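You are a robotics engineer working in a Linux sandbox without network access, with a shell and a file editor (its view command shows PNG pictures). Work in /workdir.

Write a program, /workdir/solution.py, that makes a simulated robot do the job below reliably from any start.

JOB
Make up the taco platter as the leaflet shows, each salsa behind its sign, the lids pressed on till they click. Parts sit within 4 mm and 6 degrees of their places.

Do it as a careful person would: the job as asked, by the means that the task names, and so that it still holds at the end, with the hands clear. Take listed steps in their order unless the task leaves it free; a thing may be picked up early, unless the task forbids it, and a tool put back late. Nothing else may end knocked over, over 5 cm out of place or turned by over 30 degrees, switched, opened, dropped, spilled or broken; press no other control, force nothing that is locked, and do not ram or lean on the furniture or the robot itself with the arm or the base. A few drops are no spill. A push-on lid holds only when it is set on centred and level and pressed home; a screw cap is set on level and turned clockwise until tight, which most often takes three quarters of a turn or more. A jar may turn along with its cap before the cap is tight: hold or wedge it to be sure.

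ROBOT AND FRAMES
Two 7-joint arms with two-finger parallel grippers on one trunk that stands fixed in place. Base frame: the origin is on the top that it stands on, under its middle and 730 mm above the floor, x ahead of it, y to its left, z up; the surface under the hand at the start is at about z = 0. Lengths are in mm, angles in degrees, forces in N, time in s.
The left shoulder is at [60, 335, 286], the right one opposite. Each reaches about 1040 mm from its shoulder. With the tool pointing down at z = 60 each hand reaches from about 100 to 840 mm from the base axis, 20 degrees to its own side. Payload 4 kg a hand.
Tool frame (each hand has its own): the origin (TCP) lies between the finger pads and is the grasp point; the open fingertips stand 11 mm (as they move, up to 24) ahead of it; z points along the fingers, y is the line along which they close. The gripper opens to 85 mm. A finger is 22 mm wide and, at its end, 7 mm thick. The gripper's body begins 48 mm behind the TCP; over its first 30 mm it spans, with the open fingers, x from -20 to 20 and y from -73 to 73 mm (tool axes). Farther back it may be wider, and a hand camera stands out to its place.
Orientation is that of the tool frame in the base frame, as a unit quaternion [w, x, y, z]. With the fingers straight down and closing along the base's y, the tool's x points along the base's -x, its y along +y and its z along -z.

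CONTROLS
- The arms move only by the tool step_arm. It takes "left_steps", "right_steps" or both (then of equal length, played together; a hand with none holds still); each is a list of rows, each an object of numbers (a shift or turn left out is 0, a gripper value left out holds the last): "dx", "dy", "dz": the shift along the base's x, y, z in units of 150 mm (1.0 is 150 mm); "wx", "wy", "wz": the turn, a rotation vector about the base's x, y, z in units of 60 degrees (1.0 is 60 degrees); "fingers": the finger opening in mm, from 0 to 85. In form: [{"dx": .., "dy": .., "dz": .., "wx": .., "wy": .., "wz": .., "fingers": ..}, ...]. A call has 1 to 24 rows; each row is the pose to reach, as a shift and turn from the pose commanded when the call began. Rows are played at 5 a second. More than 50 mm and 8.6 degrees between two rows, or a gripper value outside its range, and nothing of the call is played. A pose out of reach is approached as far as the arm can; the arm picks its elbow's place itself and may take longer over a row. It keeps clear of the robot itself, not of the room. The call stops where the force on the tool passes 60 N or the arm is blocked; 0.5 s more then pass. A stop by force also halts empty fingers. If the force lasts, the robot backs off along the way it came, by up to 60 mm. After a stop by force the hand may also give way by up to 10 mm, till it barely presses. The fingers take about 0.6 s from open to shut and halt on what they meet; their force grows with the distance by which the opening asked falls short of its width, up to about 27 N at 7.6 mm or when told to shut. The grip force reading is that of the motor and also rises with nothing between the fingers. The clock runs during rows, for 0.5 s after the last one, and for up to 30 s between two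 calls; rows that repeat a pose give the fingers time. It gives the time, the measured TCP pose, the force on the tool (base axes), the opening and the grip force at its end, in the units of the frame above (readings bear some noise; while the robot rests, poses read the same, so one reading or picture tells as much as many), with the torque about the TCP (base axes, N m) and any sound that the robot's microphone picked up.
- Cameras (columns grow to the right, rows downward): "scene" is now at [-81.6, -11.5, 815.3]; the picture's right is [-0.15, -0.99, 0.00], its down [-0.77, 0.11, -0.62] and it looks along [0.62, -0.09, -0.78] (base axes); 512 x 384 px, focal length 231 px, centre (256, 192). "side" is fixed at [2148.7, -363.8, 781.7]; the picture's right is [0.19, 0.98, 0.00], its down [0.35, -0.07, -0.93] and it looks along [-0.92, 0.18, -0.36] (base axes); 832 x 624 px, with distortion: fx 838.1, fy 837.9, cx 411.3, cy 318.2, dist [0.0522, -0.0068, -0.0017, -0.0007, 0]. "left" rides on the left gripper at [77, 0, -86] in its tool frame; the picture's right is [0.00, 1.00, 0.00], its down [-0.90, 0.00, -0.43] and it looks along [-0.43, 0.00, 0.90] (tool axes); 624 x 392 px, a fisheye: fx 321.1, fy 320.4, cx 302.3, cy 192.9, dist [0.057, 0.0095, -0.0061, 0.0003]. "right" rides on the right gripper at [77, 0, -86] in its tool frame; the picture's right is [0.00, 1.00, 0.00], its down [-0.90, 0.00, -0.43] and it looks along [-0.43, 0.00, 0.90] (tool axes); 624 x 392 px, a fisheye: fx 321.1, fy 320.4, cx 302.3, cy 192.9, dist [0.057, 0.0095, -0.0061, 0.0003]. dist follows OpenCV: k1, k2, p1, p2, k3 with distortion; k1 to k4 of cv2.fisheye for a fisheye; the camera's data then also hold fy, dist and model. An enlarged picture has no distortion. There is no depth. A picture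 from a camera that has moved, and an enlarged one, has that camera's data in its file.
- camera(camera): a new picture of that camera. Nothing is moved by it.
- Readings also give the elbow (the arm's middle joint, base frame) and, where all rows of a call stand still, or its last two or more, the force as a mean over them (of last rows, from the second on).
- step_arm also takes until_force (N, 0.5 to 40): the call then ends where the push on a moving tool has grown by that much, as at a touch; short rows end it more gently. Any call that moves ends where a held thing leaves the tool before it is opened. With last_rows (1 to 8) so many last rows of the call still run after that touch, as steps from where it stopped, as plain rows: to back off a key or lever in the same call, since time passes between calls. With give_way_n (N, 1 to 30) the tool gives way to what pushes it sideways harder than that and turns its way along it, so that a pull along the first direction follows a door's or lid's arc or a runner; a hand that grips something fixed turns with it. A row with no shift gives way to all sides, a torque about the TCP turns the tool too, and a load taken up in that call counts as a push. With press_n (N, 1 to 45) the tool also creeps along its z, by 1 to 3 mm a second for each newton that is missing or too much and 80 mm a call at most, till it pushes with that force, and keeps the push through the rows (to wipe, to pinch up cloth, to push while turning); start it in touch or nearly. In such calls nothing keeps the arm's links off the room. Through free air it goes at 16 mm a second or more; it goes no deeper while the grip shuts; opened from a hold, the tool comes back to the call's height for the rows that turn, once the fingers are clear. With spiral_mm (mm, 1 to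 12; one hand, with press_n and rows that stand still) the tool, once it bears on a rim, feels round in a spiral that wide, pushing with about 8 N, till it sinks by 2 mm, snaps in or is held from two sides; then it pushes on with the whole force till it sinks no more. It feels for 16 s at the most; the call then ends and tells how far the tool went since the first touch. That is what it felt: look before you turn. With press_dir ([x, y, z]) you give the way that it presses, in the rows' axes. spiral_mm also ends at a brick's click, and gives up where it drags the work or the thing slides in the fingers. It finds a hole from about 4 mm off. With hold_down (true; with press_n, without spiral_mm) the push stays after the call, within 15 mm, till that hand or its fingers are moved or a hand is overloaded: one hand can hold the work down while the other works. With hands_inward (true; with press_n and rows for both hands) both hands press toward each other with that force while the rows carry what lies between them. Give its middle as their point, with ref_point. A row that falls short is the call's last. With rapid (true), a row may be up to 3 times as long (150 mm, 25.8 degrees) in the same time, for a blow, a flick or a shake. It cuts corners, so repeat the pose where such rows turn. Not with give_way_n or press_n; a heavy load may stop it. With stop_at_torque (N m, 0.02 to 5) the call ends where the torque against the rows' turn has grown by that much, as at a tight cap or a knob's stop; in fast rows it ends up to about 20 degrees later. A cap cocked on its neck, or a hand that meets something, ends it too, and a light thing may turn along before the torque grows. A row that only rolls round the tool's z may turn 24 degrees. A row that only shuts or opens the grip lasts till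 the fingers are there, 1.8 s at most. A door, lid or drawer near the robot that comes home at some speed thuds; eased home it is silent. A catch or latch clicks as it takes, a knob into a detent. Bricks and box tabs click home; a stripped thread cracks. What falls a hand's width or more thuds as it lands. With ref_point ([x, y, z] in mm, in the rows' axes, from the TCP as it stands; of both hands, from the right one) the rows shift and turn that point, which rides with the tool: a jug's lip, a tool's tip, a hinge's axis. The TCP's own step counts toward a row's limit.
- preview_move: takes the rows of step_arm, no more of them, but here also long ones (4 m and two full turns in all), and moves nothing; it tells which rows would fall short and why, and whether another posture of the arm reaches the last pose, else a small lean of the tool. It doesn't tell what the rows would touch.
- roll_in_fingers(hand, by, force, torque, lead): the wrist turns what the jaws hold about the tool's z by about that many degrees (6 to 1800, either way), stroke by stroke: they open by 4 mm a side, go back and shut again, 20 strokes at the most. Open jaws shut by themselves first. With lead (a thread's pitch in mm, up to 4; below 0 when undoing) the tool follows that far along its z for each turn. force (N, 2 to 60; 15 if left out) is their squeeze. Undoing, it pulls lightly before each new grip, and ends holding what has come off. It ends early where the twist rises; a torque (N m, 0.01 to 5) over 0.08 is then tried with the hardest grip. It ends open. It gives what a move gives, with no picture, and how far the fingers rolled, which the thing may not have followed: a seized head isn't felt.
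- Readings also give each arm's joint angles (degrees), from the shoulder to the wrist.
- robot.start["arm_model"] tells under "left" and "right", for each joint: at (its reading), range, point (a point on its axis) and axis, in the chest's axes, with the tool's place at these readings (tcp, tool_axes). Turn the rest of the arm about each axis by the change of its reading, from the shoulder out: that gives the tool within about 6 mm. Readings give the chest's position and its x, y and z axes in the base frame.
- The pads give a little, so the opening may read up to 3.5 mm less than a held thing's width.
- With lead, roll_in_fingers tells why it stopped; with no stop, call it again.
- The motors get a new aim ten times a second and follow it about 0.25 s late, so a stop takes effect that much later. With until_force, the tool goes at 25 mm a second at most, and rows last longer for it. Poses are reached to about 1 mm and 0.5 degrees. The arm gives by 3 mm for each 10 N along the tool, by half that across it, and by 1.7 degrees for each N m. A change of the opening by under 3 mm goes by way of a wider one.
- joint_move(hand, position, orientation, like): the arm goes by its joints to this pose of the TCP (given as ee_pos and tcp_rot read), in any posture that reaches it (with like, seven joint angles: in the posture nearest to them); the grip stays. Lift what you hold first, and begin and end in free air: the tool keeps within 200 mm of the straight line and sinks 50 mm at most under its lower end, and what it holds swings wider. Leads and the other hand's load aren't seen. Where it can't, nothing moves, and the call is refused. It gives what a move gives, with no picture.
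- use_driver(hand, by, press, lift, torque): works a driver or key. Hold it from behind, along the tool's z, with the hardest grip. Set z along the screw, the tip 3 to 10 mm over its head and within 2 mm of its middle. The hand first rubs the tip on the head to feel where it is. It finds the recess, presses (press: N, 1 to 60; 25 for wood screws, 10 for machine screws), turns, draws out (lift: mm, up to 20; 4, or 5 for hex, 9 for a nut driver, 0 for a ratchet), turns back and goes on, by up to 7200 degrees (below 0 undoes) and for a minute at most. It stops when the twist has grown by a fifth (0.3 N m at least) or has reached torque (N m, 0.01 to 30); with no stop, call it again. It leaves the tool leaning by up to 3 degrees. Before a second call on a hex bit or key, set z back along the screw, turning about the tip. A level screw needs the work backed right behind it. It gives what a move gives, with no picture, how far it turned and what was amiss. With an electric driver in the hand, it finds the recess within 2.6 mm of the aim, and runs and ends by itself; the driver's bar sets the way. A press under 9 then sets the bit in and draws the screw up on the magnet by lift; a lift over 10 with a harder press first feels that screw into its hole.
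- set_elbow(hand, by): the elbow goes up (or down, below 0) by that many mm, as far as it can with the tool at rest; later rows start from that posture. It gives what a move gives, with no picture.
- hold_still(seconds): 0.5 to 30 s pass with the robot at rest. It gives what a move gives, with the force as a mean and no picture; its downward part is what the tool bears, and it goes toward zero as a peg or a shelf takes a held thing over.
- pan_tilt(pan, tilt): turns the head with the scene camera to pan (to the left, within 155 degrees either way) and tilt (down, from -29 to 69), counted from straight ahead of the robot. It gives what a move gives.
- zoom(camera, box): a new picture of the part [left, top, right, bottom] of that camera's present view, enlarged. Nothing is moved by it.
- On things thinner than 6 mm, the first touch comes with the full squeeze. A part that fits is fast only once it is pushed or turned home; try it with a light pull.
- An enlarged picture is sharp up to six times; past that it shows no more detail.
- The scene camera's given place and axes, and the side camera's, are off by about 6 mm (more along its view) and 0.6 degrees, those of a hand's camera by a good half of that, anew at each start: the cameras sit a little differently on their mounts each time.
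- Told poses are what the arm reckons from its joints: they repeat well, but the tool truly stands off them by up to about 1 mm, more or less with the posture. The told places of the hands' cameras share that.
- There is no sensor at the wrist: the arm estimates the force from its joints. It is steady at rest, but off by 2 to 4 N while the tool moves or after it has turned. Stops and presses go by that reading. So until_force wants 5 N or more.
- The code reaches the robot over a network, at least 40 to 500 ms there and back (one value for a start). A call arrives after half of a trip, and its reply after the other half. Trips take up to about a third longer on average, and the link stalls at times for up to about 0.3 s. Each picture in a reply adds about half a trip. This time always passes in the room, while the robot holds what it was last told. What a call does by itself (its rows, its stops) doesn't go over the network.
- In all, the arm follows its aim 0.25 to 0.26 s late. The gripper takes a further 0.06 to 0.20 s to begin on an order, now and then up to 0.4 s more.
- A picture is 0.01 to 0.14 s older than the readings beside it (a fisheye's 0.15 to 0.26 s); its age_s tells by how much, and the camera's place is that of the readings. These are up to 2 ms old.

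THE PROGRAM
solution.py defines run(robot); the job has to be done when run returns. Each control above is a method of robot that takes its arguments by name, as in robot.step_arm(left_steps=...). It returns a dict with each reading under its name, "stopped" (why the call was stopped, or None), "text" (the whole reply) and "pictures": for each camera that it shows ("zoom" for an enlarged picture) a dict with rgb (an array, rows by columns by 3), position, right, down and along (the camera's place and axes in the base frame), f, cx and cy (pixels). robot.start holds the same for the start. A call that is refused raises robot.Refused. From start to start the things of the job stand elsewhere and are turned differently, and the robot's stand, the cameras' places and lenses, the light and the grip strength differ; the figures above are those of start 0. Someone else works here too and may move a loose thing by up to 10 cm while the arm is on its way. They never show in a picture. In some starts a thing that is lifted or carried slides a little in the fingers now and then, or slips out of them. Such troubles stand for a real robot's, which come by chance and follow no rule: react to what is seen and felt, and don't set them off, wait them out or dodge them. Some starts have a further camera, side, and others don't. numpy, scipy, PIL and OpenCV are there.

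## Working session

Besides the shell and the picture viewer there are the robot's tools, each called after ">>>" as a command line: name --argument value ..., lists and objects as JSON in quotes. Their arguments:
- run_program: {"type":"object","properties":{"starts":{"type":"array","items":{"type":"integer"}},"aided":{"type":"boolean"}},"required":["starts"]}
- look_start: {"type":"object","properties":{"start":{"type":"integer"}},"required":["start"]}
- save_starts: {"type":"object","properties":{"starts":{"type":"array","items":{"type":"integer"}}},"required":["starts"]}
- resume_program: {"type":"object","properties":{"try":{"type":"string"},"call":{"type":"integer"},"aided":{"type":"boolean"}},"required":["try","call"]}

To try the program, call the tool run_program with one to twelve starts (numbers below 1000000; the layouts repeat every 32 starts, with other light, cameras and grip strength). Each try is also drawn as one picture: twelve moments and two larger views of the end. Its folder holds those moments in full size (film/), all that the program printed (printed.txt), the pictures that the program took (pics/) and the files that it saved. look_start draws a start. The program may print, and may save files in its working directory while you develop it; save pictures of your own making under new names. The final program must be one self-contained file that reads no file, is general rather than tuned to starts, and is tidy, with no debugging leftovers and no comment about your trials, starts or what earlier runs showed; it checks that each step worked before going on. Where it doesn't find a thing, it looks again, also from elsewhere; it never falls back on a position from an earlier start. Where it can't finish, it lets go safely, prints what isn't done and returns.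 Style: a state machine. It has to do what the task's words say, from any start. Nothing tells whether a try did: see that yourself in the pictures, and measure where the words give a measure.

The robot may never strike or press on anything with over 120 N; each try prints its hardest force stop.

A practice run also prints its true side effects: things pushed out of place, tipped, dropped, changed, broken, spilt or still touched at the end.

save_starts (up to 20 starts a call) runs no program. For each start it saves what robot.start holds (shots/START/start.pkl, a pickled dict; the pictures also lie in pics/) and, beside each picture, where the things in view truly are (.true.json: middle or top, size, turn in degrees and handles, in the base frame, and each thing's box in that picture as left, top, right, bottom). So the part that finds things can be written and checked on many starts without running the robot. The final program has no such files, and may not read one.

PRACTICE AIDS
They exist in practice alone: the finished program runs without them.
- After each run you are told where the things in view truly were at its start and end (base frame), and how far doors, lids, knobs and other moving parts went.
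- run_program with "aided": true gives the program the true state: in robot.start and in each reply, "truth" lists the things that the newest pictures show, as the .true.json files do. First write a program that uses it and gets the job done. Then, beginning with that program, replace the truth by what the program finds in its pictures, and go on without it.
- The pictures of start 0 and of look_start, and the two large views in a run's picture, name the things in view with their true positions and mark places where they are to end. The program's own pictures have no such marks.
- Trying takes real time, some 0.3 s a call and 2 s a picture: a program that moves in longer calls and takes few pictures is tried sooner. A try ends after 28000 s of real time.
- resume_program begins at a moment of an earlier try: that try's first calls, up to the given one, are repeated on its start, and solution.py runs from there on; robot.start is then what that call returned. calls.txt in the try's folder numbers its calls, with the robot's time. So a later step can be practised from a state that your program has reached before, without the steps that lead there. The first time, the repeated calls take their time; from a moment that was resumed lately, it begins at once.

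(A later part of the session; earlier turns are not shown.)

```bash
cd /workdir; cat src/f_survey.py src/g_grips.py
```

```text
# ---------------------------------------------------------------- getting to know the bench

KIT = [(RACK, 1), (RAIL, 1), (TACO, 3), (LIME, 2), (LID, 4)] + [(kind, 1) for kind in (*CUPS.values(), *SIGNS.values())]
SURVEY_YAWS = ((-20, 0, 20), (-80, -60, 60, 80), (-130, -110, 110, 130))


class Scout:
    """Moves the hand cameras about to calibrate them and to find things."""

    def __init__(self, rig):
        self.rig = rig
        self.world = None
        self.order = None
        self.working = None
        self.calibrated = []

    def find_bench(self):
        shot = Shot(self.rig.robot.start["pictures"]["scene"])
        for hand in self.rig.hands.values():
            hand.move(shifted(hand.tool, max(0.0, 335 - hand.tool[2, 3]) * Z), fingers=85)
        board = find_board([shot])
        for pan in (0, 20, -20):
            if board is None:
                self.rig.call("pan_tilt", pan=pan, tilt=50)
                shots = [Shot(self.rig.call("camera", camera="scene")["pictures"]["scene"])]
                board = find_board(shots + [hand.look() for hand in self.rig.hands.values()])
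        if board is None:
            raise Setback("the serving board is not in sight")
        self.world = World(board)

    def park(self, hand):
        self.world.travel(hand, frame((470, hand.outward * 372, 335), aimed(0.0)), fingers=85)

    def back_off(self):
        """Takes the working hand up out of trouble and parks it."""
        hand = self.working
        hand.play(hand.through([shifted(hand.tool, np.clip(260 - hand.tool[2, 3], 1, 80) * Z)], 20.0))
        self.park(hand)

    def engage(self, hand):
        """Makes room for a hand by parking the other."""
        if self.working is not hand:
            self.park(next(other for other in self.rig.hands.values() if other is not hand))
            self.working = hand

    def calibrate(self, hand):
        """Finds how the camera truly sits on the hand, from views of the board all round."""
        self.engage(hand)
        world, out, shots = self.world, hand.outward, []
        for x, y, yaw, lean in ((-120, 150, -135, 0), (-70, -10, -75, 0), (-140, -40, -10, 18), (-90, 190, 55, 0)):
            pose = frame(world.on_bench(x, out * y, 245), aimed(out * yaw, lean))
            while hand.strain(pose) > 0.5 and np.linalg.norm(pose[:2, 3] - hand.shoulder[:2]) > 450:
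                pose = shifted(pose, -10 * heading(hand.bearing(pose)))
            world.travel(hand, pose, fingers=85)
            shots.append(hand.look(carry(world.board, box_corners((-115, 115), (-175, 175), (0,)))))
        greys = [grey for grey in (balance(shot, world) for shot in shots) if grey is not None]
        if greys:
            hand.gains = hand.gains * 128 / np.median(greys, axis=0)
        for shot in shots:
            plan = Plan(shot, world.board[:3, 3], 220.0, BOARD_TOP)
            yaw = azimuth(world.board[:3, 0])
            for _, _, start in itertools.islice(plan.search(BOARD, [spin(yaw + k) for k in range(-4, 5)], 30), 1):
                board = fit(BOARD, shots, start, (8, 8, 0.1, 0.02, 0.02, 2), (8, 6, 5, 4, 3, 2, 2, 1.2, 1, 0.8),
                            mount_spread=(3, 3, 3, 0.4, 0.4, 0.4))
                if edge_support(BOARD, shots, board)[0] > 0.5:
                    return self.agree(hand, frame(np.r_[board[:2, 3], BOARD_TOP], turn(Z, azimuth(board[:3, 0]))))
                hand.mount[:] = np.eye(4)
        raise Setback(f"the {hand.side} camera could not make out the board")

    def agree(self, hand, board):
        """Takes the board as the first hand finds it, and shifts the second hand's readings to match."""
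        if self.calibrated:
            hand.offset = self.world.board[:3, 3] - board[:3, 3]
            hand.aim = shifted(hand.aim, hand.offset)
            board = stepped(board, step_between(board, self.world.board) * (1, 1, 1, 0.5, 0.5, 0.5))
        self.world.board = board
        self.calibrated.append(hand)

    def read_leaflet(self, hand):
        self.engage(hand)
        for x, y in ((-160, 0), (-130, 70), (-130, -70), (-100, 0)):
            self.world.travel(hand, frame(self.world.on_bench(x, y, 250), aimed(0.0, -8.0)), fingers=85)
            found = find_leaflet(hand.look(), self.world)
            if found:
                self.world.leaflet, self.order = found
                return
        raise Setback("the leaflet could not be read")

    def view_area(self, centre, half, distance, yaws=None):
        hand = self.rig.hands["left" if centre[1] > self.world.board[1, 3] else "right"]
        self.engage(hand)
        self.world.travel(hand, self.world.vantage(hand, centre, distance, yaws), fingers=85)
        return hand.look(centre + box_corners((-half[0], half[0]), (-half[1], half[1]), (0,)))

    def missing(self, kind):
        return dict(KIT)[kind] - sum(thing.kind is kind for thing in self.world.things)

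    def enter(self, plans, witnesses=()):
        """Adds the missing things that the plans show, and that the witnesses' pictures bear out."""
        world = self.world
        for kind in [kind for kind, _ in KIT if self.missing(kind)]:
            found = detect(kind, plans, world, self.missing(kind), world.solids())
            if witnesses:
                found = [settle(kind, [world.masked(shot) for shot in witnesses], pose, world) for _, pose in found[:4]]
            things = [(merit, Thing(kind, kind.turned_like(pose, world.board))) for merit, pose in found if merit > 0]
            looks = self.missing(kind) + 2
            for merit, thing in sorted(things, key=lambda option: self.doubt(option[1]) - option[0]):
                if self.missing(kind) and world.vacant(thing, world.solids()):
                    sure = merit - self.doubt(thing) > 0.2
                    looks -= not sure
                    if sure or looks >= 0 and self.confirm(thing):
                        world.things.append(thing)

    def confirm(self, thing):
        """Whether a closer look bears out a thing that was seen only faintly."""
        try:
            shot = self.view_area(thing.middle, np.full(2, thing.kind.radius + 25), 215 + 0.6 * thing.kind.radius)
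            if measure(thing, [shot], self.world) > 0.12:
                return True
        except Setback as setback:
            print(f"Second look: {setback}.")
        self.world.doubts.append(thing.middle)
        return False

    def doubt(self, thing):
        return 0.15 * sum(np.linalg.norm(thing.middle - point) < 30 for point in self.world.doubts)

    def take_stock(self, yaws, areas=AREAS):
        """Looks over the bench for whatever is missing."""
        centres = [self.world.on_bench(x, y, MAT_TOP) for x, y in areas]
        shots = [self.view_area(centre, AREA_HALF, 400.0, yaws) for centre in centres]
        self.enter([Plan(shot, centre, AREA_HALF + 60, MAT_TOP / 2) for shot, centre in zip(shots, centres)])

    def look_round(self, point):
        """Looks from two sides for whatever is missing near a point, on the bench or on top of other things."""
        centre, half = np.r_[point[:2], MAT_TOP], np.full(2, 165.0)
        shots = [self.view_area(centre, half, 330.0)]
        yaw = lean_and_yaw(shots[0].tool[:3, :3])[1]
        shots.append(self.view_area(centre, half, 330.0, yaw + np.array([-100, -80, -60, 60, 80, 100])))
        self.enter([Plan(shot, centre, half + 40, level) for shot in shots for level in (6.0, 34.0, 62.0)], shots)

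    def clutter(self, side):
        """Points, as balls, where the mat on one side of the board does not look bare."""
        centre, half = self.world.on_bench(-60, side * 240, MAT_TOP), np.array([200.0, 250.0])
        plan = Plan(self.view_area(centre, half, 430.0, (-20, 0, 20)), centre, half, MAT_TOP)
        rough = (plan.strength((0, 0, 0)).max(0) > 0.45) | (plan.pooled(~plan.seen) > 0)
        rough[[0, -1]] = rough[:, [0, -1]] = True
        points = plan.low + np.argwhere(rough) * plan.CELL
        return np.column_stack([points, np.full(len(points), MAT_TOP + 18), np.zeros(len(points))])


# ---------------------------------------------------------------- choosing how to hold a thing

CRUISE = 96.0


class Place:
    """Where a thing is to rest: an offset from a landmark, which is another place or the board.

    `lip` is how far above its seat the thing first meets what guides it in.
    """

    def __init__(self, name, kind, offset, lip, landmark=None):
        self.name, self.kind, self.offset, self.lip, self.landmark = name, kind, offset, lip, landmark
        self.thing = None

    def pose(self, world):
        return (world.board if self.landmark is None else self.landmark.thing.pose) @ self.offset


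def stopover(world, kind, pose):
    return Place("stopover", kind, inverse(world.board) @ pose, SLOT_HEIGHT)


class Grip:
    """One way to take a thing and set it down: `hold` is the tool's pose in the thing's frame.

    The spins turn that frame about its own axis; the gaps are the fingers' room on either side.
    """

    def __init__(self, cost, hand, hold, take, put):
        self.cost, self.hand, self.hold = cost, hand, hold
        (self.take_spin, self.take_gap), (self.put_spin, self.put_gap) = take, put


def hold_on(kind, contact, lean):
    """The tool's pose on a thing, with the pads' lowest corner at its floor and close under the contact."""
    rotation = aimed(0.0, lean)
    sin, cos, way = np.sin(np.radians(abs(lean))), np.cos(np.radians(lean)), 1.0 if lean >= 0 else -1.0
    depth = (contact[2] - kind.floor - 11 * sin) / cos
    ahead = max(depth * sin - 11 * cos, -2.5 * cos / max(sin, 1e-6))
    corner = np.array([contact[0] + way * ahead, contact[1], kind.floor])
    return frame(corner - rotation @ (-way * 11, 0, tip_depth(kind.width)), rotation)


def over(tool, load=None):
    """The tool raised until its fingers and its load clear everything that stands on the bench."""
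    points = np.array([(x, y, 24.0) for x in (-11, 11) for y in (-45, 45)])
    lowest = carry(tool, points if load is None else np.vstack([points, load]))[:, 2].min()
    return shifted(tool, max(CRUISE - lowest, 12.0) * Z)


def rate(hand, tool, width, load, solids):
    """The cost of gripping or letting go at a tool pose, and the gap that the fingers can open by."""
    high = over(tool, load)
    strain = max(hand.strain(tool), hand.strain(high))
    if strain > 1:
        return np.inf, 0.0
    ramp = [shifted(tool, rise * Z) for rise in (0, 10, 22, 40)] + [high]
    fixed = np.vstack([carry_balls(tool, gripper_balls(width)), hand.arm_balls(tool), hand.arm_balls(high)])
    best = (np.inf, 0.0)
    for gap in (9.0, 6.0, 3.5):
        body = gripper_balls(width + 2 * gap)
        room = clearance(solids, np.vstack([fixed] + [carry_balls(pose, body) for pose in ramp]), 4.0)
        if room > -3:
            best = min(best, (6 * strain ** 2 + 0.35 * (9 - gap) + 0.7 * (4 - room) ** 2, gap))
        if room >= 4:
            break
    return best


def plan_grip(hands, thing, target, solids, failed=()):
    """The best grip by which one hand can bring a thing to a pose, or None; it shuns grips like the failed ones."""
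    kind, best = thing.kind, None
    leans = np.linspace(-kind.most_lean, kind.most_lean, 2 * int(kind.most_lean / 5) + 1)
    for lean, contact, hand in itertools.product(sorted(leans, key=abs), kind.grip_at, hands):
        hold = hold_on(kind, contact, lean)
        load = carry(inverse(hold), kind.corners)
        base = 6 * (lean / kind.most_lean) ** 2 + 0.04 * max(0.0, -lean)
        base += sum(2.0 for grip in failed if grip.hand is hand and angle_apart(grip.hold, hold) < 8)

        def ranked(pose, spins, bound):
            options = []
            for degrees in spins:
                tool = pose @ spin(degrees) @ hold
                slant = angle_between(tool[:3, 2], -Z)
                ease = 0.006 * abs(hand.twist(tool)) + (slant / 40) ** 2 + 20 * tool[2, 1] ** 2
                ease += 0.04 * max(0.0, 12 - hand.slope(shifted(tool, 90 * Z)))
                options.append((ease + 6 * hand.strain(tool) ** 2, ease, degrees, tool))
            found = (bound, None)
            for least, ease, degrees, tool in sorted(options, key=lambda option: option[0]):
                if least < found[0]:
                    cost, gap = rate(hand, tool, kind.width, load, solids)
                    found = min(found, (cost + ease, (degrees, gap)), key=lambda option: option[0])
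            return found

        for spins in [[degrees] for degrees in kind.spins()] if kind in SIGNS.values() else [kind.spins()]:
            bound = (best.cost if best else 60.0) - base
            put_cost, put = ranked(target, spins, bound) if bound > 0 else (0.0, None)
            take_cost, take = ranked(thing.pose, spins, bound - put_cost) if put else (0.0, None)
            if take:
                best = Grip(base + put_cost + take_cost, hand, hold, take, put)
    return best


def bare_spots(world, kind, clutter, solids):
    """Poses in which a thing can rest on the bare mat, the roomiest first and none much like another."""
    found = []
    for x, y in itertools.product(np.arange(MAT[0][0] + 45, MAT[0][1] - 40, 20), np.arange(MAT[1][0] + 50, MAT[1][1] - 45, 20)):
        point = world.on_bench(x, y, MAT_TOP)
        inside = np.all((point[:2] > clutter[:, :2].min(0)) & (point[:2] < clutter[:, :2].max(0)))
        if inside and clearance(solids, np.r_[point[:2], MAT_TOP + 12, 0.0][None]) > 5:
            near = clutter[np.linalg.norm(clutter[:, :2] - point[:2], axis=1) < kind.radius + 50]
            for attitude in kind.attitudes(kind.tilts()[0], 45.0):
                pose = frame(point, world.board[:3, :3]) @ attitude
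                room = clearance(Thing(kind, pose).solids(), near, 45.0) if len(near) else 45.0
                found += [(room - 0.02 * abs(y), pose)] * (room > 10)
    spots = []
    for _, pose in sorted(found, key=lambda option: -option[0]):
        if all(np.linalg.norm(pose[:3, 3] - spot[:3, 3]) > 90 or angle_apart(pose, spot) > 20 for spot in spots):
            spots.append(pose)
    return spots


def platter(order):
    """The places of the platter, in the order of the leaflet's steps."""
    rack = Place("rack", RACK, frame((*RACK_AT, 0)), PIN_HEIGHT)
    rail = Place("rail", RAIL, frame((*RAIL_AT, 0)), PIN_HEIGHT)
    tacos = [Place(f"taco {k + 1}", TACO, frame((0, y, 3)), 28.0, rack) for k, y in enumerate(VALLEYS[::-1])]
    limes = [Place(f"lime {k + 1}", LIME, frame((x, y, 0)), 7.0) for k, (x, y) in enumerate(RINGS[::-1])]
    cups = [Place(f"{colour} cup", CUPS[colour], frame((0, y, 0)), 14.0, rail) for colour, y in zip(order, STATIONS)]
    lids = [Place(f"lid of the {cup.name}", LID, frame((0, 0, LID_SEAT)), 9.0, cup) for cup in cups]
    signs = [Place(f"{colour} sign", SIGNS[colour], frame((SLOT_X, y, 0)), SLOT_HEIGHT) for colour, y in zip(order, STATIONS)]
    return [rack, rail] + tacos + limes + cups + lids + signs
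```

```bash
cd /workdir; cat src/h_porter.py src/i_job.py
```

```text
# ---------------------------------------------------------------- taking and placing

def misfit(thing, seat):
    """How far a thing is from a seat, as a share of what is accepted."""
    pose = thing.kind.turned_like(thing.pose, seat)
    shift = np.linalg.norm(carry(pose, thing.kind.middle) - carry(seat, thing.kind.middle))
    return max(shift / 3.0, angle_apart(pose, seat) / 4.0)


class Porter:
    """Carries one thing to one place. `held` is its pose in the tool frame while it is gripped."""

    def __init__(self, scout, thing, place, grip, failed):
        self.scout, self.world, self.hand = scout, scout.world, grip.hand
        self.thing, self.kind, self.place, self.grip, self.failed = thing, thing.kind, place, grip, failed
        self.held = self.origin = self.seat = None

    @property
    def load(self):
        return carry(self.held, self.kind.corners)

    @property
    def holding(self):
        return self.held is not None and self.kind.width - self.kind.squeeze + 1.2 < self.hand.opening < self.kind.width + 4

    def approach(self):
        """Measures the thing from two sides and ends above it, with the grip that suits it then."""
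        thing, kind, world, hand = self.thing, self.kind, self.world, self.hand
        self.scout.engage(hand)
        lean, yaw = lean_and_yaw((thing.pose @ spin(self.grip.take_spin) @ self.grip.hold)[:3, :3])
        leans = np.clip(-lean[1], -10, 30) + np.array([0, -12, 12])
        world.travel(hand, world.vantage(hand, thing.middle, 190 + 0.6 * kind.radius, [yaw], leans, 14.0), fingers=85)
        far = hand.look(thing.surroundings(30))
        measure(thing, [far], world)
        for _ in range(3):
            grip = plan_grip([hand], thing, self.place.pose(world), world.solids(thing), self.failed)
            if grip is None:
                raise Setback(f"the {kind.title} cannot be gripped as planned")
            self.grip, planned = grip, thing.pose
            hand.set_fingers(kind.width + 2 * grip.take_gap)
            world.travel(hand, over(thing.pose @ spin(grip.take_spin) @ grip.hold))
            measure(thing, [far, hand.look(thing.surroundings(15))], world)
            if misfit(thing, planned) < 2.5:
                break
        self.origin = thing.pose = thing.pose @ spin(grip.take_spin)

    def take(self):
        thing, kind, hand = self.thing, self.kind, self.hand
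        goal = thing.pose @ self.grip.hold
        hand.move(over(goal))
        hand.feel(7.0, (goal, 5.0))
        if hand.tool[2, 3] > goal[2, 3] + 3:
            raise Setback(f"the fingers met something at the {kind.title}")
        hand.trim(goal)
        shot = self.world.masked(hand.look(thing.surroundings(10)), thing)
        if edge_support(kind.outline, [shot], fit(kind.outline, [shot], thing.pose, (2, 2, 2, 2, 2, 2), (3, 2, 1.5, 1)))[0] < 0.25:
            raise Setback(f"the {kind.title} is not between the fingers")
        hand.set_fingers(kind.width - kind.squeeze)
        self.held = inverse(hand.tool) @ thing.pose
        self.held[1, 3] = inverse(self.grip.hold)[1, 3]
        self.check_grip()
        self.rise(self.load)
        self.check_grip()

    def check_grip(self):
        if not self.holding:
            raise Setback(f"the {self.kind.title} is not in the grip")

    def rise(self, load=None):
        hand = self.hand
        start, clear = hand.tool, shifted(hand.tool, 18 * Z)
        top = shifted(clear, max(1.0, over(start, load)[2, 3] - clear[2, 3]) * Z)
        hand.run(hand.between(start, clear, 7.0) + hand.between(clear, top, 20.0))

    def see_load(self, shot):
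        """Finds how the thing sits in the fingers, in which it may have slid."""
        outline, start, axes = self.kind.gripped(self.hand.opening), shot.tool @ self.held, shot.tool[:3, :3]
        options = []
        for spread, reaches, doubt in (((0.6, 0.5, 0.5, 0.4, 0.5, 0.5), (1.5, 1, 1), 0.0),
                                       ((2, 0.5, 3, 1.0, 5, 1.0), (4, 3, 2, 1.5, 1, 1), 0.04),
                                       ((8, 0.5, 8, 1.0, 14, 1.0), (12, 10, 8, 6, 4, 3, 2, 1.5, 1, 1), 0.1)):
            pose = fit(outline, [shot], start, spread, reaches, axes)
            options.append((edge_support(outline, [shot], pose)[0] - doubt, pose))
        support, pose = max(options, key=lambda option: option[0])
        if support < 0.25:
            raise Setback(f"the {self.kind.title} sits badly in the fingers")
        self.held, self.thing.pose = inverse(shot.tool) @ pose, pose

    def see_place(self, shots):
        """Finds the place anew from the board and its landmark, as this camera sees them from here."""
        world, landmark = self.world, self.place.landmark and self.place.landmark.thing

        def refit(outline, start, spread, *ignored):
            views = [world.masked(shot, self.thing, *ignored) for shot in shots]
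            for view in views if self.kind is not LID else ():
                view.blinds += [solid.planes for solid in Thing(self.kind, view.tool @ self.held).solids()]
            pose = fit(outline, views, start, spread, (3, 2, 1.5, 1, 0.8))
            support, count = edge_support(outline, views, pose)
            return (pose if support > 0.25 else start), (support > 0.25 or count < 40)

        pose, seen = refit(BOARD, world.board, (2, 2, 0.7, 0.15, 0.15, 0.5))
        if landmark:
            start = pose @ inverse(world.board) @ landmark.pose
            pose, seen_too = refit(landmark.kind.outline, start, (1.5, 1.5, 0.5, 0.15, 0.15, 0.4), landmark)
            seen = seen or seen_too
        if not seen and self.place.name != "stopover":
            raise Setback(f"the place of the {self.place.name} is not seen where it was")
        return pose @ self.place.offset

    def hover(self):
        """Brings the thing close above its seat, by what the camera shows of both."""
        thing, hand, shots = self.thing, self.hand, []
        for _ in range(4):
            self.check_grip()
            shots.append(hand.look(np.vstack([Thing(self.kind, pose).surroundings(45) for pose in (self.seat, hand.tool @ self.held)])))
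            self.see_load(shots[-1])
            self.seat = self.see_place(shots[-2:]) @ spin(self.grip.put_spin)
            self.held = inverse(shots[-1].tool) @ self.kind.turned_like(thing.pose, self.seat)
            goal = shifted(self.seat @ inverse(self.held), (self.place.lip + 4) * Z)
            off = np.linalg.norm(carry(shots[-1].tool, self.load) - carry(goal, self.load), axis=1).max()
            if off > 0.5:
                hand.move(goal, pace=15.0)
                hand.trim(goal)
            if off < 1.2:
                break

    def put(self):
        """Carries the thing over and lowers it until it is felt to rest in its seat."""
        hand, world = self.hand, self.world
        self.seat, hand.rig.sounds = self.place.pose(world) @ spin(self.grip.put_spin), ""
        world.travel(hand, over(self.seat @ inverse(self.held), self.load), load=self.load, ignored=[self.thing])
        for _ in range(3):
            self.hover()
            goal = self.seat @ inverse(self.held)
            hand.feel(5.5, (shifted(goal, 3 * Z), 3.0), (shifted(goal, -9 * Z), 1.2))
            self.check_grip()
            if self.clicked or hand.tool[2, 3] - goal[2, 3] < min(0.55 * self.place.lip, 6.0) and self.press_home(goal):
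                return
            hand.move(shifted(goal, (self.place.lip + 4) * Z), pace=6.0)
        raise Setback(f"the {self.kind.title} does not go into its place")

    @property
    def clicked(self):
        """Whether a lid has been heard to snap onto its cup."""
        return self.kind is LID and self.seat is not None and any(word in self.hand.rig.sounds for word in ("snap", "click"))

    def press_home(self, goal):
        """Presses a lid until it clicks; other things need no pressing."""
        if self.kind is not LID or self.place.landmark is None:
            return True
        for force in (8.0, 14.0, 22.0, 32.0):
            if not self.clicked:
                self.hand.feel(force, (shifted(goal, -(8 + 0.6 * force) * Z), 1.5))
        return self.clicked

    def let_go(self):
        hand = self.hand
        if self.held is not None:
            self.thing.pose, self.held = hand.tool @ self.held, None
            hand.set_fingers(max(hand.opening + 6, self.kind.width + 2 * self.grip.put_gap))
        self.rise()

    def release(self):
        """Lets go and returns whether the thing is seen to stay in its seat."""
        thing, hand = self.thing, self.hand
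        self.let_go()
        thing.pose = thing.seat = self.kind.turned_like(self.seat, self.place.pose(self.world))
        if not self.clicked:
            measure(thing, [hand.look(thing.surroundings(25))], self.world)
        return misfit(thing, self.seat) < 1

    def put_back(self):
        """Sets the thing down where it was taken."""
        hand, goal = self.hand, self.origin @ inverse(self.held)
        self.rise(self.load)
        self.world.travel(hand, over(goal, self.load), load=self.load, ignored=[self.thing])
        hand.trim(over(goal, self.load))
        hand.feel(5.5, (shifted(goal, 14 * Z), 5.0), (shifted(goal, -6 * Z), 2.0))
        self.let_go()

    def set_down(self):
        """Lowers the thing onto whatever is under it."""
        hand = self.hand
        hand.feel(5.5, (shifted(hand.tool, -(carry(hand.tool, self.load)[:, 2].min() + 4) * Z), 4.0))
        self.let_go()


# A taco on its side, in the frame of FALLEN[TACO]: the edge on which it rolls, and its upper rim.
TACO_HEEL, TACO_RIM = np.array([0, 25.5, 10.6]), np.array([0, -25.5, 44.0])
ROLL_OPENING = 50.0


def plan_roll(hands, thing, solids):
    """A hand and the tool poses by which one finger, hooked over its upper rim, rolls a taco upright."""
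    heel, axis = carry(thing.pose, TACO_HEEL), -thing.pose[:3, 0]
    back = unit(np.cross(axis, Z))
    rims = [heel + turn(axis, angle) @ (carry(thing.pose, TACO_RIM) - heel) for angle in range(0, 67, 3)]
    tips = np.array([rims[0] + 25 * Z - 14 * back, rims[0] - 14 * back] + rims) + 1.5 * back - 9 * Z
    tips[1:, 2] = np.maximum.accumulate(tips[1:, 2])
    options = []
    for hand, way in itertools.product(hands, (-1, 1)):
        rotation = aimed(azimuth(way * axis))
        poses = [frame(tip + back * ROLL_OPENING / 2 + tip_depth(ROLL_OPENING) * Z, rotation) for tip in tips]
        strain = max(hand.strain(pose) for pose in (over(poses[0]), poses[1], poses[-1]))
        room = clearance(solids, np.vstack([carry_balls(pose, gripper_balls(ROLL_OPENING)) for pose in poses[1::4]]))
        options += [(strain + 0.001 * abs(hand.twist(poses[0])), hand, poses)] * int(strain < 0.9 and room > 3)
    return min(options, key=lambda option: option[0])[1:] if options else None


def rolled(thing):
    """The taco as it will stand after the roll."""
    heel = carry(thing.pose, TACO_HEEL)
    pose = frame(heel) @ frame(rotation=turn(-thing.pose[:3, 0], 78)) @ frame(-heel) @ thing.pose @ thing.kind.own
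    return Thing(TACO, pose)


# ---------------------------------------------------------------- the job

class State(enum.Enum):
    SURVEY = enum.auto()
    CHOOSE = enum.auto()
    SEARCH = enum.auto()
    APPROACH = enum.auto()
    TAKE = enum.auto()
    PUT = enum.auto()
    RELEASE = enum.auto()
    ROLL = enum.auto()
    RECOVER = enum.auto()
    INSPECT = enum.auto()
    FINISH = enum.auto()
    DONE = enum.auto()


class Job:
    """The state machine: each state is a method that returns the next state."""
    MOST_SETBACKS, MOST_INSPECTIONS = 9, 3

    def __init__(self, robot):
        self.rig = Rig(robot)
        self.hands = list(self.rig.hands.values())
        self.scout = Scout(self.rig)
        self.places, self.place, self.porter, self.lost_at = [], None, None, None
        self.setbacks, self.failed_grips = collections.Counter(), collections.defaultdict(list)
        self.inspections = 0
        self.state = State.SURVEY

    @property
    def world(self):
        return self.scout.world

    def run(self):
        while self.state is not State.DONE:
            try:
                self.state = getattr(self, self.state.name.lower())()
            except Setback as setback:
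                print(f"Setback in {self.state.name}: {setback}.")
                self.state = self.after_setback()

    def after_setback(self):
        self.setbacks[self.place] += 1
        return State.FINISH if self.setbacks[self.place] > self.MOST_SETBACKS else State.RECOVER

    def survey(self):
        scout = self.scout
        if scout.world is None:
            scout.find_bench()
        for hand in self.hands:
            if hand not in scout.calibrated:
                scout.calibrate(hand)
        if scout.order is None:
            scout.read_leaflet(self.hands[-1 - self.setbacks[None] % 2])
        scout.take_stock(SURVEY_YAWS[0])
        if any(scout.missing(kind) for kind, _ in KIT):
            scout.take_stock(SURVEY_YAWS[1])
        self.places = platter(scout.order)
        return State.CHOOSE

    def choose(self):
        """Picks the next place, the thing for it and the way to bring it there."""
        self.porter, self.place = None, next((place for place in self.places if place.thing is None), None)
        if self.place is None:
            return State.INSPECT
        target = self.place.pose(self.world)
        loose = [thing for thing in self.world.things if thing.kind is self.place.kind and thing.place is None]
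        loose.sort(key=lambda thing: np.linalg.norm(thing.middle - target[:3, 3]) + 1000 * self.scout.doubt(thing) + 5 * thing.tilt)
        if not loose:
            return State.SEARCH
        for thing in loose:
            if thing.kind is not LID and misfit(thing, target) < 1:
                return self.fill(thing)
        for route in (self.direct_route, self.route_by_stopover):
            for thing in loose:
                self.porter = route(thing, target)
                if self.porter:
                    return State.APPROACH
        self.lost_at = loose[0].middle
        self.world.forget(loose[0])
        raise Setback(f"no hand can bring the {self.place.kind.title} to its place")

    def fill(self, thing):
        self.place.thing, thing.place = thing, self.place
        return State.CHOOSE

    def leg(self, thing, place):
        failed = self.failed_grips[self.place]
        grip = plan_grip(self.hands, thing, place.pose(self.world), self.world.solids(thing), failed)
        return grip and Porter(self.scout, thing, place, grip, failed)

    def direct_route(self, thing, target):
        return self.leg(thing, self.place)

    def route_by_stopover(self, thing, target):
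        """The first leg of a way by a spot where the thing changes hands or grips, or is set upright."""
        world, kind, solids = self.world, thing.kind, self.world.solids(thing)
        if kind in SIGNS.values():
            slots = [place.pose(world) for place in self.places if place.kind in SIGNS.values() and place.thing is None]
            return self.first_leg(thing, slots, lambda pose: plan_grip(self.hands, Thing(kind, pose), target, solids))
        side = np.sign(thing.middle[1] - world.board[1, 3])
        for clutter in map(self.scout.clutter, (side, -side)):
            porter = None
            if thing.tilt < 60 or kind is not TACO:
                porter = self.first_leg(thing, bare_spots(world, kind, clutter, solids)[:6],
                                        lambda pose: plan_grip(self.hands, Thing(kind, pose), target, solids))
            if porter is None and thing.tilt >= 60 and kind in FALLEN:
                thing.fall()
                porter = self.first_leg(thing, bare_spots(world, thing.kind, clutter, solids)[:40],
                                        lambda pose: self.way_on(Thing(FALLEN[kind], pose), target, solids))
                if porter is None:
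                    thing.restore()
            if porter:
                return porter
        return None

    def way_on(self, fallen, target, solids):
        """The grip that takes a fallen thing on from a stopover."""
        if fallen.kind.proper is TACO:
            upright = rolled(fallen)
            clear = self.world.vacant(upright, solids) and plan_roll(self.hands, fallen, solids)
            return clear and plan_grip(self.hands, upright, target, solids)
        fallen.restore()
        return plan_grip(self.hands, fallen, target, solids)

    def first_leg(self, thing, spots, onward):
        options = []
        for pose in spots:
            porter = self.leg(thing, stopover(self.world, thing.kind, pose))
            second = porter and onward(pose)
            if second:
                options.append((porter.grip.cost + second.cost + len(options), porter))
            if len(options) == 3:
                break
        return min(options, key=lambda option: option[0])[1] if options else None

    def search(self):
        """Looks for the missing thing near where it was lost, then over the whole bench from several sides."""
        scout, kind = self.scout, self.place.kind
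        lost_at, self.lost_at = self.lost_at, None
        if lost_at is not None:
            seated = Thing(kind, self.place.pose(self.world))
            seated.seat = seated.pose
            if np.linalg.norm(seated.middle - lost_at) < 60 and scout.confirm(seated):
                self.world.things.append(seated)
            else:
                scout.look_round(lost_at)
        if scout.missing(kind):
            scout.take_stock(SURVEY_YAWS[self.setbacks[self.place] % len(SURVEY_YAWS)])
        if not any(thing.kind is kind and thing.place is None for thing in self.world.things):
            raise Setback(f"the {kind.title} is not in sight")
        return State.CHOOSE

    def approach(self):
        self.porter.approach()
        return State.TAKE

    def take(self):
        self.porter.take()
        return State.PUT

    def put(self):
        self.porter.put()
        return State.RELEASE

    def release(self):
        porter, thing = self.porter, self.porter.thing
        seated = porter.release()
        if porter.place is not self.place:
            if thing.kind is FALLEN[TACO]:
                return State.ROLL
            thing.restore()
            return State.CHOOSE
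        if seated:
            return self.fill(thing)
        print(f"The {thing.kind.title} is off its place and is set anew.")
        self.setbacks[self.place] += 1
        return State.CHOOSE if self.setbacks[self.place] <= self.MOST_SETBACKS else State.FINISH

    def roll(self):
        thing, world = self.porter.thing, self.world
        plan = plan_roll(self.hands, thing, world.solids(thing))
        if plan is None:
            raise Setback("there is no room to roll the taco upright")
        hand, poses = plan
        self.scout.engage(hand)
        hand.set_fingers(ROLL_OPENING)
        world.travel(hand, over(poses[0]))
        hand.feel(9.0, *((pose, 5.0) for pose in poses))
        hand.move(over(hand.tool), pace=12.0)
        thing.kind, thing.pose, thing.seat = TACO, rolled(thing).pose, None
        measure(thing, [hand.look(thing.surroundings(40))], world)
        if thing.tilt > 30:
            raise Setback("the taco did not stay upright")
        return State.CHOOSE

    def recover(self):
        """Frees the hand, putting back what it holds, and strikes off the thing so that it is sought anew."""
        porter, self.porter = self.porter, None
        if porter and porter.clicked:
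            self.fill(porter.thing)
            self.free_hand(porter)
        elif porter:
            self.failed_grips[self.place].append(porter.grip)
            self.free_hand(porter)
            self.lost_at = porter.thing.middle
            self.world.forget(porter.thing)
        elif self.scout.working:
            self.scout.back_off()
        if not self.places:
            return State.SURVEY
        return State.CHOOSE if self.lost_at is None else State.SEARCH

    @staticmethod
    def free_hand(porter):
        for remedy in (porter.put_back, porter.set_down):
            if porter.holding and not porter.clicked:
                try:
                    remedy()
                except Setback as setback:
                    print(f"Setback while setting the {porter.kind.title} down: {setback}.")
        try:
            porter.let_go()
        except Setback as setback:
            print(f"Setback while letting go: {setback}.")

    def inspect(self):
        """Looks the platter over and reopens each place whose thing is seen to be off. Clicked lids stay."""
        self.inspections += 1
        world, covered = self.world, [place.landmark for place in self.places]
        covered += [place for place in self.places if place.kind is LID]
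        for y in (-85.0, 85.0):
            shot = self.scout.view_area(world.on_bench(15, y, 50), (135, 110), 290.0, (-20, 0, 20))
            board = fit(BOARD, [world.masked(shot)], world.board, (2, 2, 0.7, 0.15, 0.15, 0.5), (3, 2, 1.5, 1, 0.8))
            shot.told = world.board @ inverse(board) @ shot.told
            for place in self.places:
                if place.thing and place not in covered and carry(inverse(world.board), place.thing.middle)[1] * y > 0:
                    self.reopen_if_off(place, shot)
        undone = any(place.thing is None for place in self.places)
        return State.CHOOSE if undone and self.inspections <= self.MOST_INSPECTIONS else State.FINISH

    def reopen_if_off(self, place, shot):
        thing = place.thing
        try:
            measure(thing, [shot], self.world)
        except Setback:
            self.world.forget(thing)
            self.lost_at = thing.middle
        if thing not in self.world.things or misfit(thing, place.pose(self.world)) > 1.25:
            print(f"The {place.name} is off its place.")
            place.thing = thing.place = None

    def finish(self):
        if self.porter:
            self.free_hand(self.porter)
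        for hand in self.hands if self.world else ():
            try:
                self.scout.park(hand)
            except Setback as setback:
                print(f"Setback while parking: {setback}.")
        undone = [place.name for place in self.places if place.thing is None] if self.places else ["the whole platter"]
        print(f"Not done: {', '.join(undone)}." if undone else "The platter is made up.")
        return State.DONE


def run(robot):
    Job(robot).run()
```

```bash
cd /workdir; cat harness.py t_job.py lk.py m1.py sh.py build.py edit.py; nproc; df -h /workdir | tail -1; du -sh runs
```

```text
# ---- dev harness (never in the final program)
import pickle, time, glob, os, io, sys
np.set_printoptions(suppress=True,precision=2,linewidth=220)
_kk=lambda k:(k.name+'F'*isinstance(k,Fallen),k.colour)
_KINDS={_kk(k):k for k in [k for k,_ in KIT]+list(FALLEN.values())}
_DEV={'n':0,'k':0}
def _reduce(self): return (_mk,(type(self).__name__,),self.__dict__)
def _key(r): return '%.1f_%.1f_%.1f'%(r['t'],r['left_ee_pos'][0],r['right_ee_pos'][1])
def _freeze(o,seen):
    if isinstance(o,Kind): return ('K',*_kk(o))
    if o is _DEV['robot']: return ('R',)
    if isinstance(o,Shot): o._blurred={}
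    if type(o).__name__ in globals() and type(o) is globals()[type(o).__name__] and hasattr(o,'__dict__') and not isinstance(o,(type,Exception)):
        if hasattr(type(o),'__members__'): return ('E',type(o).__name__,o.name)
        if id(o) in seen: return ('ref',id(o))
        seen.add(id(o)); return ('O',type(o).__name__,id(o),{k:_freeze(v,seen) for k,v in o.__dict__.items() if k not in('pictures',)})
    if isinstance(o,dict): return ('D',type(o).__name__,[(_freeze(k,seen),_freeze(v,seen)) for k,v in o.items() if k not in ('pictures','truth')])
    if isinstance(o,(list,tuple,set)): return ('L',type(o).__name__,[_freeze(v,seen) for v in o])
    if callable(o) or isinstance(o,Exception): return ('V',None)
    return ('V',o)
def _thaw(f,made):
    if f[0]=='K': return _KINDS[f[1],f[2]]
    if f[0]=='R': return _DEV['robot']
    if f[0]=='E': return globals()[f[1]][f[2]]
    if f[0]=='ref': return made[f[1]]
    if f[0]=='O':
        o=made[f[2]]=object.__new__(globals()[f[1]]); o.__dict__.update({k:_thaw(v,made) for k,v in f[3].items()}); return o
    if f[0]=='D':
        import collections
        return (collections.Counter if f[1]=='Counter' else dict)({_thaw(k,made):_thaw(v,made) for k,v in f[2]})
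    if f[0]=='L': return {'list':list,'tuple':tuple,'set':set}[f[1]](_thaw(v,made) for v in f[2])
    return f[1]
def checkpoint(obj,rig,label=''):
    pickle.dump((_DEV['n'],_freeze(obj,set())),open('ck_%s.pkl'%_key(rig.readings),'wb')); print('== ck call',_DEV['n'],'t',round(rig.readings['t']),label,flush=True)
def restore(robot):
    _DEV['robot']=robot
    if robot.start['t']<0.5: return None
    me=np.array([float(v) for v in _key(robot.start).split('_')])
    c=sorted((round(float(np.abs(np.array([float(v) for v in f.split('ck_')[1][:-4].split('_')])-me).sum()),1),-os.path.getmtime(f),f) for f in glob.glob('/workdir/runs/*/ck_*.pkl'))
    fs=[c[0][2]]; print('restored',c[0][0],fs[0],me)
    _DEV['n'],f=pickle.load(open(fs[-1],'rb')); return _thaw(f,{})
_call=Rig.call
def _logged(self,control,**a):
    try: r=_call(self,control,**a)
    except Exception as e: dbg('  refused',control,e); raise
    _DEV['n']+=1
    if r.get('truth'): _DEV['truth']=r['truth']
    if control not in('zoom','camera'):
        side=a.get('hand') or ('left' if 'left_steps' in a else 'right')
        extra=[l for l in r['text'].splitlines() if any(w in l.lower() for w in('sound','click','thud','crack','heard'))]
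        with open('log.txt','a') as f: print(_DEV['n'],round(r.get('t',0),1),control,side[0],len(a.get(side+'_steps',())),{k:v for k,v in a.items() if 'steps' not in k and k not in('position','orientation','like','hand')},r.get(side+'_ee_pos'),'F',r.get(side+'_wrist_force'),'w',r.get(side+'_width'),r.get(side+'_finger_force'),'elb',np.round(r.get(side+'_elbow',0)),'j',np.round(r.get(side+'_joint angles',0)),r['stopped'],extra,file=f)
        if control=='joint_move': dbg('  unwound',_DEV['n'],np.round(r.get(side+'_joint angles',0)))
        if r['stopped'] and 'until_force' not in a or r.get('heard'): dbg('  call',_DEV['n'],r['stopped'],r.get('heard'))
    return r
Rig.call=_logged
_look=Hand.look
def _looked(self,points=None):
    s=_look(self,points); s.id=_DEV['n']
    pickle.dump(dict(side=self.side,tool=s.tool,told=s.told.copy(),opening=self.opening,mount=self.mount.copy(),gains=self.gains,joints=self.reading('joint angles'),elbow=self.reading('elbow'),truth=_DEV.get('truth')),open('pics/%03d.look'%s.id if os.path.isdir('pics') else 'look%03d.look'%s.id,'wb')); return s
Hand.look=_looked
def mark(shot,outline,pose,color=(255,0,255)):
    imgs=_DEV.setdefault('imgs',{})
    if shot.id not in imgs:
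        if len(imgs)>6: imgs.pop(min(imgs))
        imgs[shot.id]=np.clip(shot.rgb,0,255).astype(np.uint8)[:,:,::-1].copy()
    img=imgs[shot.id]; W=carry(pose,outline.point[outline.showing(carry(inverse(pose),shot.camera[:3,3]))])
    if len(W): W=W[unblocked(shot,W)]
    for u in shot.project(W): cv2.circle(img,tuple(int(v) for v in np.round(u*8)),9,color,-1,cv2.LINE_AA,3)
    cv2.imwrite('m%04d.jpg'%shot.id,img,[1,90])
def six(m): return np.r_[m[:3,3],rotation_vector(m[:3,:3])]
def vs_truth(thing):
    T=_DEV.get('truth') or []
    if not T or thing.kind is LID: return ''
    t=min(T,key=lambda t:np.linalg.norm(np.array(t['centre'])-thing.middle))
    return 'truth %s d=%s tilt %.1f/%s'%(t['name'],(thing.middle-t['centre']).round(1),thing.tilt,t['tilt'])
def dbg(*a):
    with open('dbg.txt','a') as f: print(*a,file=f)
def vs_truth(thing):
    T=_DEV.get('truth') or []
    if not T or thing.kind is LID: return ''
    t=min(T,key=lambda t:np.linalg.norm(np.array(t['centre'])-thing.middle))
    return '| %s d=%s tilt %.1f/%s'%(t['name'],(thing.middle-t['centre']).round(1),thing.tilt,t['tilt'])
def _wrap():
    global measure
    m,sl,sp,ph,cg=measure,Porter.see_load,Porter.see_place,Porter.press_home,Porter.take
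    def measure(thing,shots,world):
        b=thing.pose.copy()
        pickle.dump((_kk(thing.kind),b,thing.seat,[s.id for s in shots],world.board,[(_kk(t.kind),t.pose) for t in world.things if t is not thing]),open('in%04d_m%d.pkl'%(shots[-1].id,world.things.index(thing) if thing in world.things else 99),'wb'))
        try: return m(thing,shots,world)
        finally:
            s=world.masked(shots[-1],thing); mark(s,thing.kind.outline,thing.pose)
            dbg('  measure',s.id,thing.kind.title,six(inverse(b)@thing.pose).round(1),'merit %.2f'%judge(thing.kind,[s],thing.pose),vs_truth(thing))
    def see_load(self,shot):
        b=self.held.copy()
        pickle.dump((_kk(self.kind),b),open('in%04d_l.pkl'%shot.id,'wb'))
        try: sl(self,shot)
        finally:
            o=self.kind.gripped(self.hand.opening); p=shot.tool@self.held; mark(shot,o,p)
            dbg('  load',shot.id,six(inverse(b)@self.held).round(1),'sup %.2f'%edge_support(o,[shot],p)[0],vs_truth(self.thing))
    def see_place(self,shots):
        place=self.place; r=sp(self,shots); l=place.landmark.thing if place.landmark else None; o=l.kind.outline if l else BOARD
        s=self.world.masked(shots[-1],l,self.thing); mark(s,o,r@inverse(place.offset),(0,255,0))
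        dbg('  place',six(inverse(place.pose(self.world))@r).round(1),np.round(edge_support(o,[s],r@inverse(place.offset)),2)); return r
    def press_home(self,goal):
        a=step_between(goal,self.hand.tool)[:3].round(1); f=self.hand.force; r=ph(self,goal); dbg('  seated',a,f,step_between(goal,self.hand.tool)[:3].round(1),self.hand.rig.sounds,r); return r
    def take(self):
        g=self.grip; dbg('  grip',g.hand.side,'lean',-lean_and_yaw(g.hold[:3,:3])[0][1].round(),'cost %.1f'%g.cost,g.take_spin,g.put_spin,g.take_gap,g.put_gap,self.place.name)
        try: cg(self)
        finally: dbg('  width',self.hand.opening,self.hand.reading('finger_force'))
    Porter.see_load,Porter.see_place,Porter.press_home,Porter.take=see_load,see_place,press_home,take
    for st in State:
        if st is State.DONE: continue
        def w(self,f=getattr(Job,st.name.lower()),st=st):
            if st in (State.CHOOSE,State.ROLL,State.PUT,State.RELEASE,State.INSPECT):
                pickle.dump((_DEV['n'],_freeze(self,set())),open('ck_%s.pkl'%_key(self.rig.readings),'wb'))
            t0=time.process_time(); n=_DEV['n']; t=self.rig.readings['t']
            if st is not State.CHOOSE: dbg(st.name,'@',n,'t',round(t))
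            try: return f(self)
            except Setback as e: dbg('  SETBACK',e); print(self.place and self.place.name,'@',_DEV['n'],end=': '); raise
            finally:
                _DEV['cpu']=_DEV.get('cpu',0)+time.process_time()-t0
                if st is State.CHOOSE: dbg('CHOOSE @',n,'t',round(t),self.place and self.place.name,'cpu %.1f'%(time.process_time()-t0))
                if st in(State.SURVEY,State.SEARCH) and self.world:
                    dbg('  board',self.world.board[:3,3].round(1),self.scout.order,[h.mount[:3,3].round(1) for h in self.hands],self.hands[1].offset)
                    for th in self.world.things:
                        if st is State.SURVEY or th.kind is self.place.kind: dbg('   ',th.kind.title,th.middle.round(),round(th.tilt),vs_truth(th))
        setattr(Job,st.name.lower(),w)
_wrap()
def run(robot):
    w0=time.time(); job=restore(robot)
    if job:
        job.rig.readings.update(robot.start)
        for h in job.hands: h.aim=h.tool
        job.failed_grips=collections.defaultdict(list,job.failed_grips)
    else: job=Job(robot)
    try: job.run()
    finally: print('t',round(job.rig.readings['t']),'calls',_DEV['n'],'cpu',round(_DEV.get('cpu',0)),'real',round(time.time()-w0),'MB',__import__('resource').getrusage(0).ru_maxrss//1024)
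from geofit import *
import functools
np.set_printoptions(suppress=True,precision=2,linewidth=200)
_kk=lambda k:(k.name+'F'*isinstance(k,Fallen),k.colour)
KINDS={_kk(k):k for k in [k for k,_ in KIT]+list(FALLEN.values())}
@functools.cache
def index(run):
    looks=sorted(glob.glob(f'{run}/pics/*.look'),key=lambda f:int(f.split('/')[-1][:-5]))
    pics=sorted([f for f in glob.glob(f'{run}/pics/*.png') if 'scene' not in f and 'side' not in f],key=lambda f:int(f.split('/')[-1].split('_')[0]))[-len(looks):]
    return {int(l.split('/')[-1][:-5]):(l,p) for l,p in zip(looks,pics)}
@functools.cache
def cams(run):
    out={}
    def walk(f):
        if isinstance(f,tuple) and f and f[0]=='O' and f[1]=='Hand': out[f[3]['side'][1]]=f[3]['camera_in_tool'][1]
        if isinstance(f,dict): f=list(f.values())
        if isinstance(f,(tuple,list)):
            for v in f: walk(v)
    walk(pickle.load(open(glob.glob(run+'/ck_*.pkl')[0],'rb'))); return out
def shot_of(run,i,blinds=True):
    l,p=index(run)[i]; d=pickle.load(open(l,'rb'))
    s=Shot(loadpic(p),d['mount'],d['gains']); s.tool=d['tool']; s.id=i; s.opening=d['opening']; s.side=d['side']; s.truth=d['truth']
    assert abs(np.linalg.norm(s.told[:3,3]-s.tool[:3,3])-115.4)<6,(l,p)
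    s.told=d['told'] if 'told' in d else s.tool@cams(run)[s.side]
    if blinds: s.blinds=[hull_planes(carry(s.tool,h)) for h in gripper_hulls(s.opening+3.4,1.2)]
    return s
def world_of(run,f):
    k,pose,seat,ids,board,things=pickle.load(open(f,'rb'))
    w=World(board); w.things=[Thing(KINDS[a],p) for a,p in things]; t=Thing(KINDS[k],pose); t.seat=seat; w.things.append(t)
    return w,t,[shot_of(run,i) for i in ids]
def versus(thing,s):
    T=[t for t in s.truth or [] if thing.kind.name in t['name'] and (thing.kind.colour or '') in t['name']]
    if not T: return None
    t=min(T,key=lambda t:np.linalg.norm(np.array(t['centre'])-thing.middle)); p=Thing(thing.kind,thing.pose); p.restore()
    return thing.middle-t['centre'],p.tilt,t['tilt']
from lk import *
import time
bad=n=0; t0=time.time(); E=[]
for run in sys.argv[1:]:
    for f in sorted(glob.glob(run+'/in*_m*.pkl')):
        w,t,S=world_of(run,f)
        if len(S)<2 and t.seat is None: continue
        if t.kind is LID: continue
        try: m=measure(t,S,w)
        except Setback: m=-9
        v=versus(t,S[-1]); n+=1
        if v is None: continue
        E.append(np.r_[v[0],v[1]-v[2]])
        if m<0.1 or abs(v[0][2])>2.5 or np.linalg.norm(v[0][:2])>3.5 or abs(v[1]-v[2])>3:
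            bad+=1; print(run[-2:],S[-1].id,len(S),t.kind.title,'m %.2f'%m,v[0].round(1),'tilt %.1f/%s'%v[1:])
print(bad,'of',n,'median',np.median(np.abs(E),0),round(time.time()-t0),'s')
from lk import *
from montage import montage
import os
R=sys.argv[1]; ims=[]; ids=[int(a) for a in sys.argv[4:]]
for i in ids:
    f=f'{R}/m{i:04d}.jpg'
    ims.append(cv2.imread(f) if os.path.exists(f) else np.clip(shot_of(R,i).rgb,0,255).astype(np.uint8)[:,:,::-1].copy())
montage(ims,'view/a.png',int(sys.argv[2]),float(sys.argv[3]),labels=[str(i) for i in ids])
import sys,glob
mods=sys.argv[1:] or sorted(glob.glob('src/[a-z]_*.py'))
out=''.join(open(f).read() for f in sorted(glob.glob('src/[a-z]_*.py')))
for f in sys.argv[1:]: out+='\n\n'+open(f).read()
open('solution.py','w').write(out)
compile(out,'solution.py','exec'); print(len(out.splitlines()),'lines')
def sub(f,a,b,n=1):
    s=open(f).read(); assert a in s,(f,a); open(f,'w').write(s.replace(a,b) if n==0 else s.replace(a,b,n))
def between(f,a,b,new):
    s=open(f).read(); i=s.index(a); j=s.index(b,i) if b else len(s); open(f,'w').write(s[:i]+new+s[j:])
2
/dev/vda        252G  7.5G   74G  10% /
6.0G	runs
```

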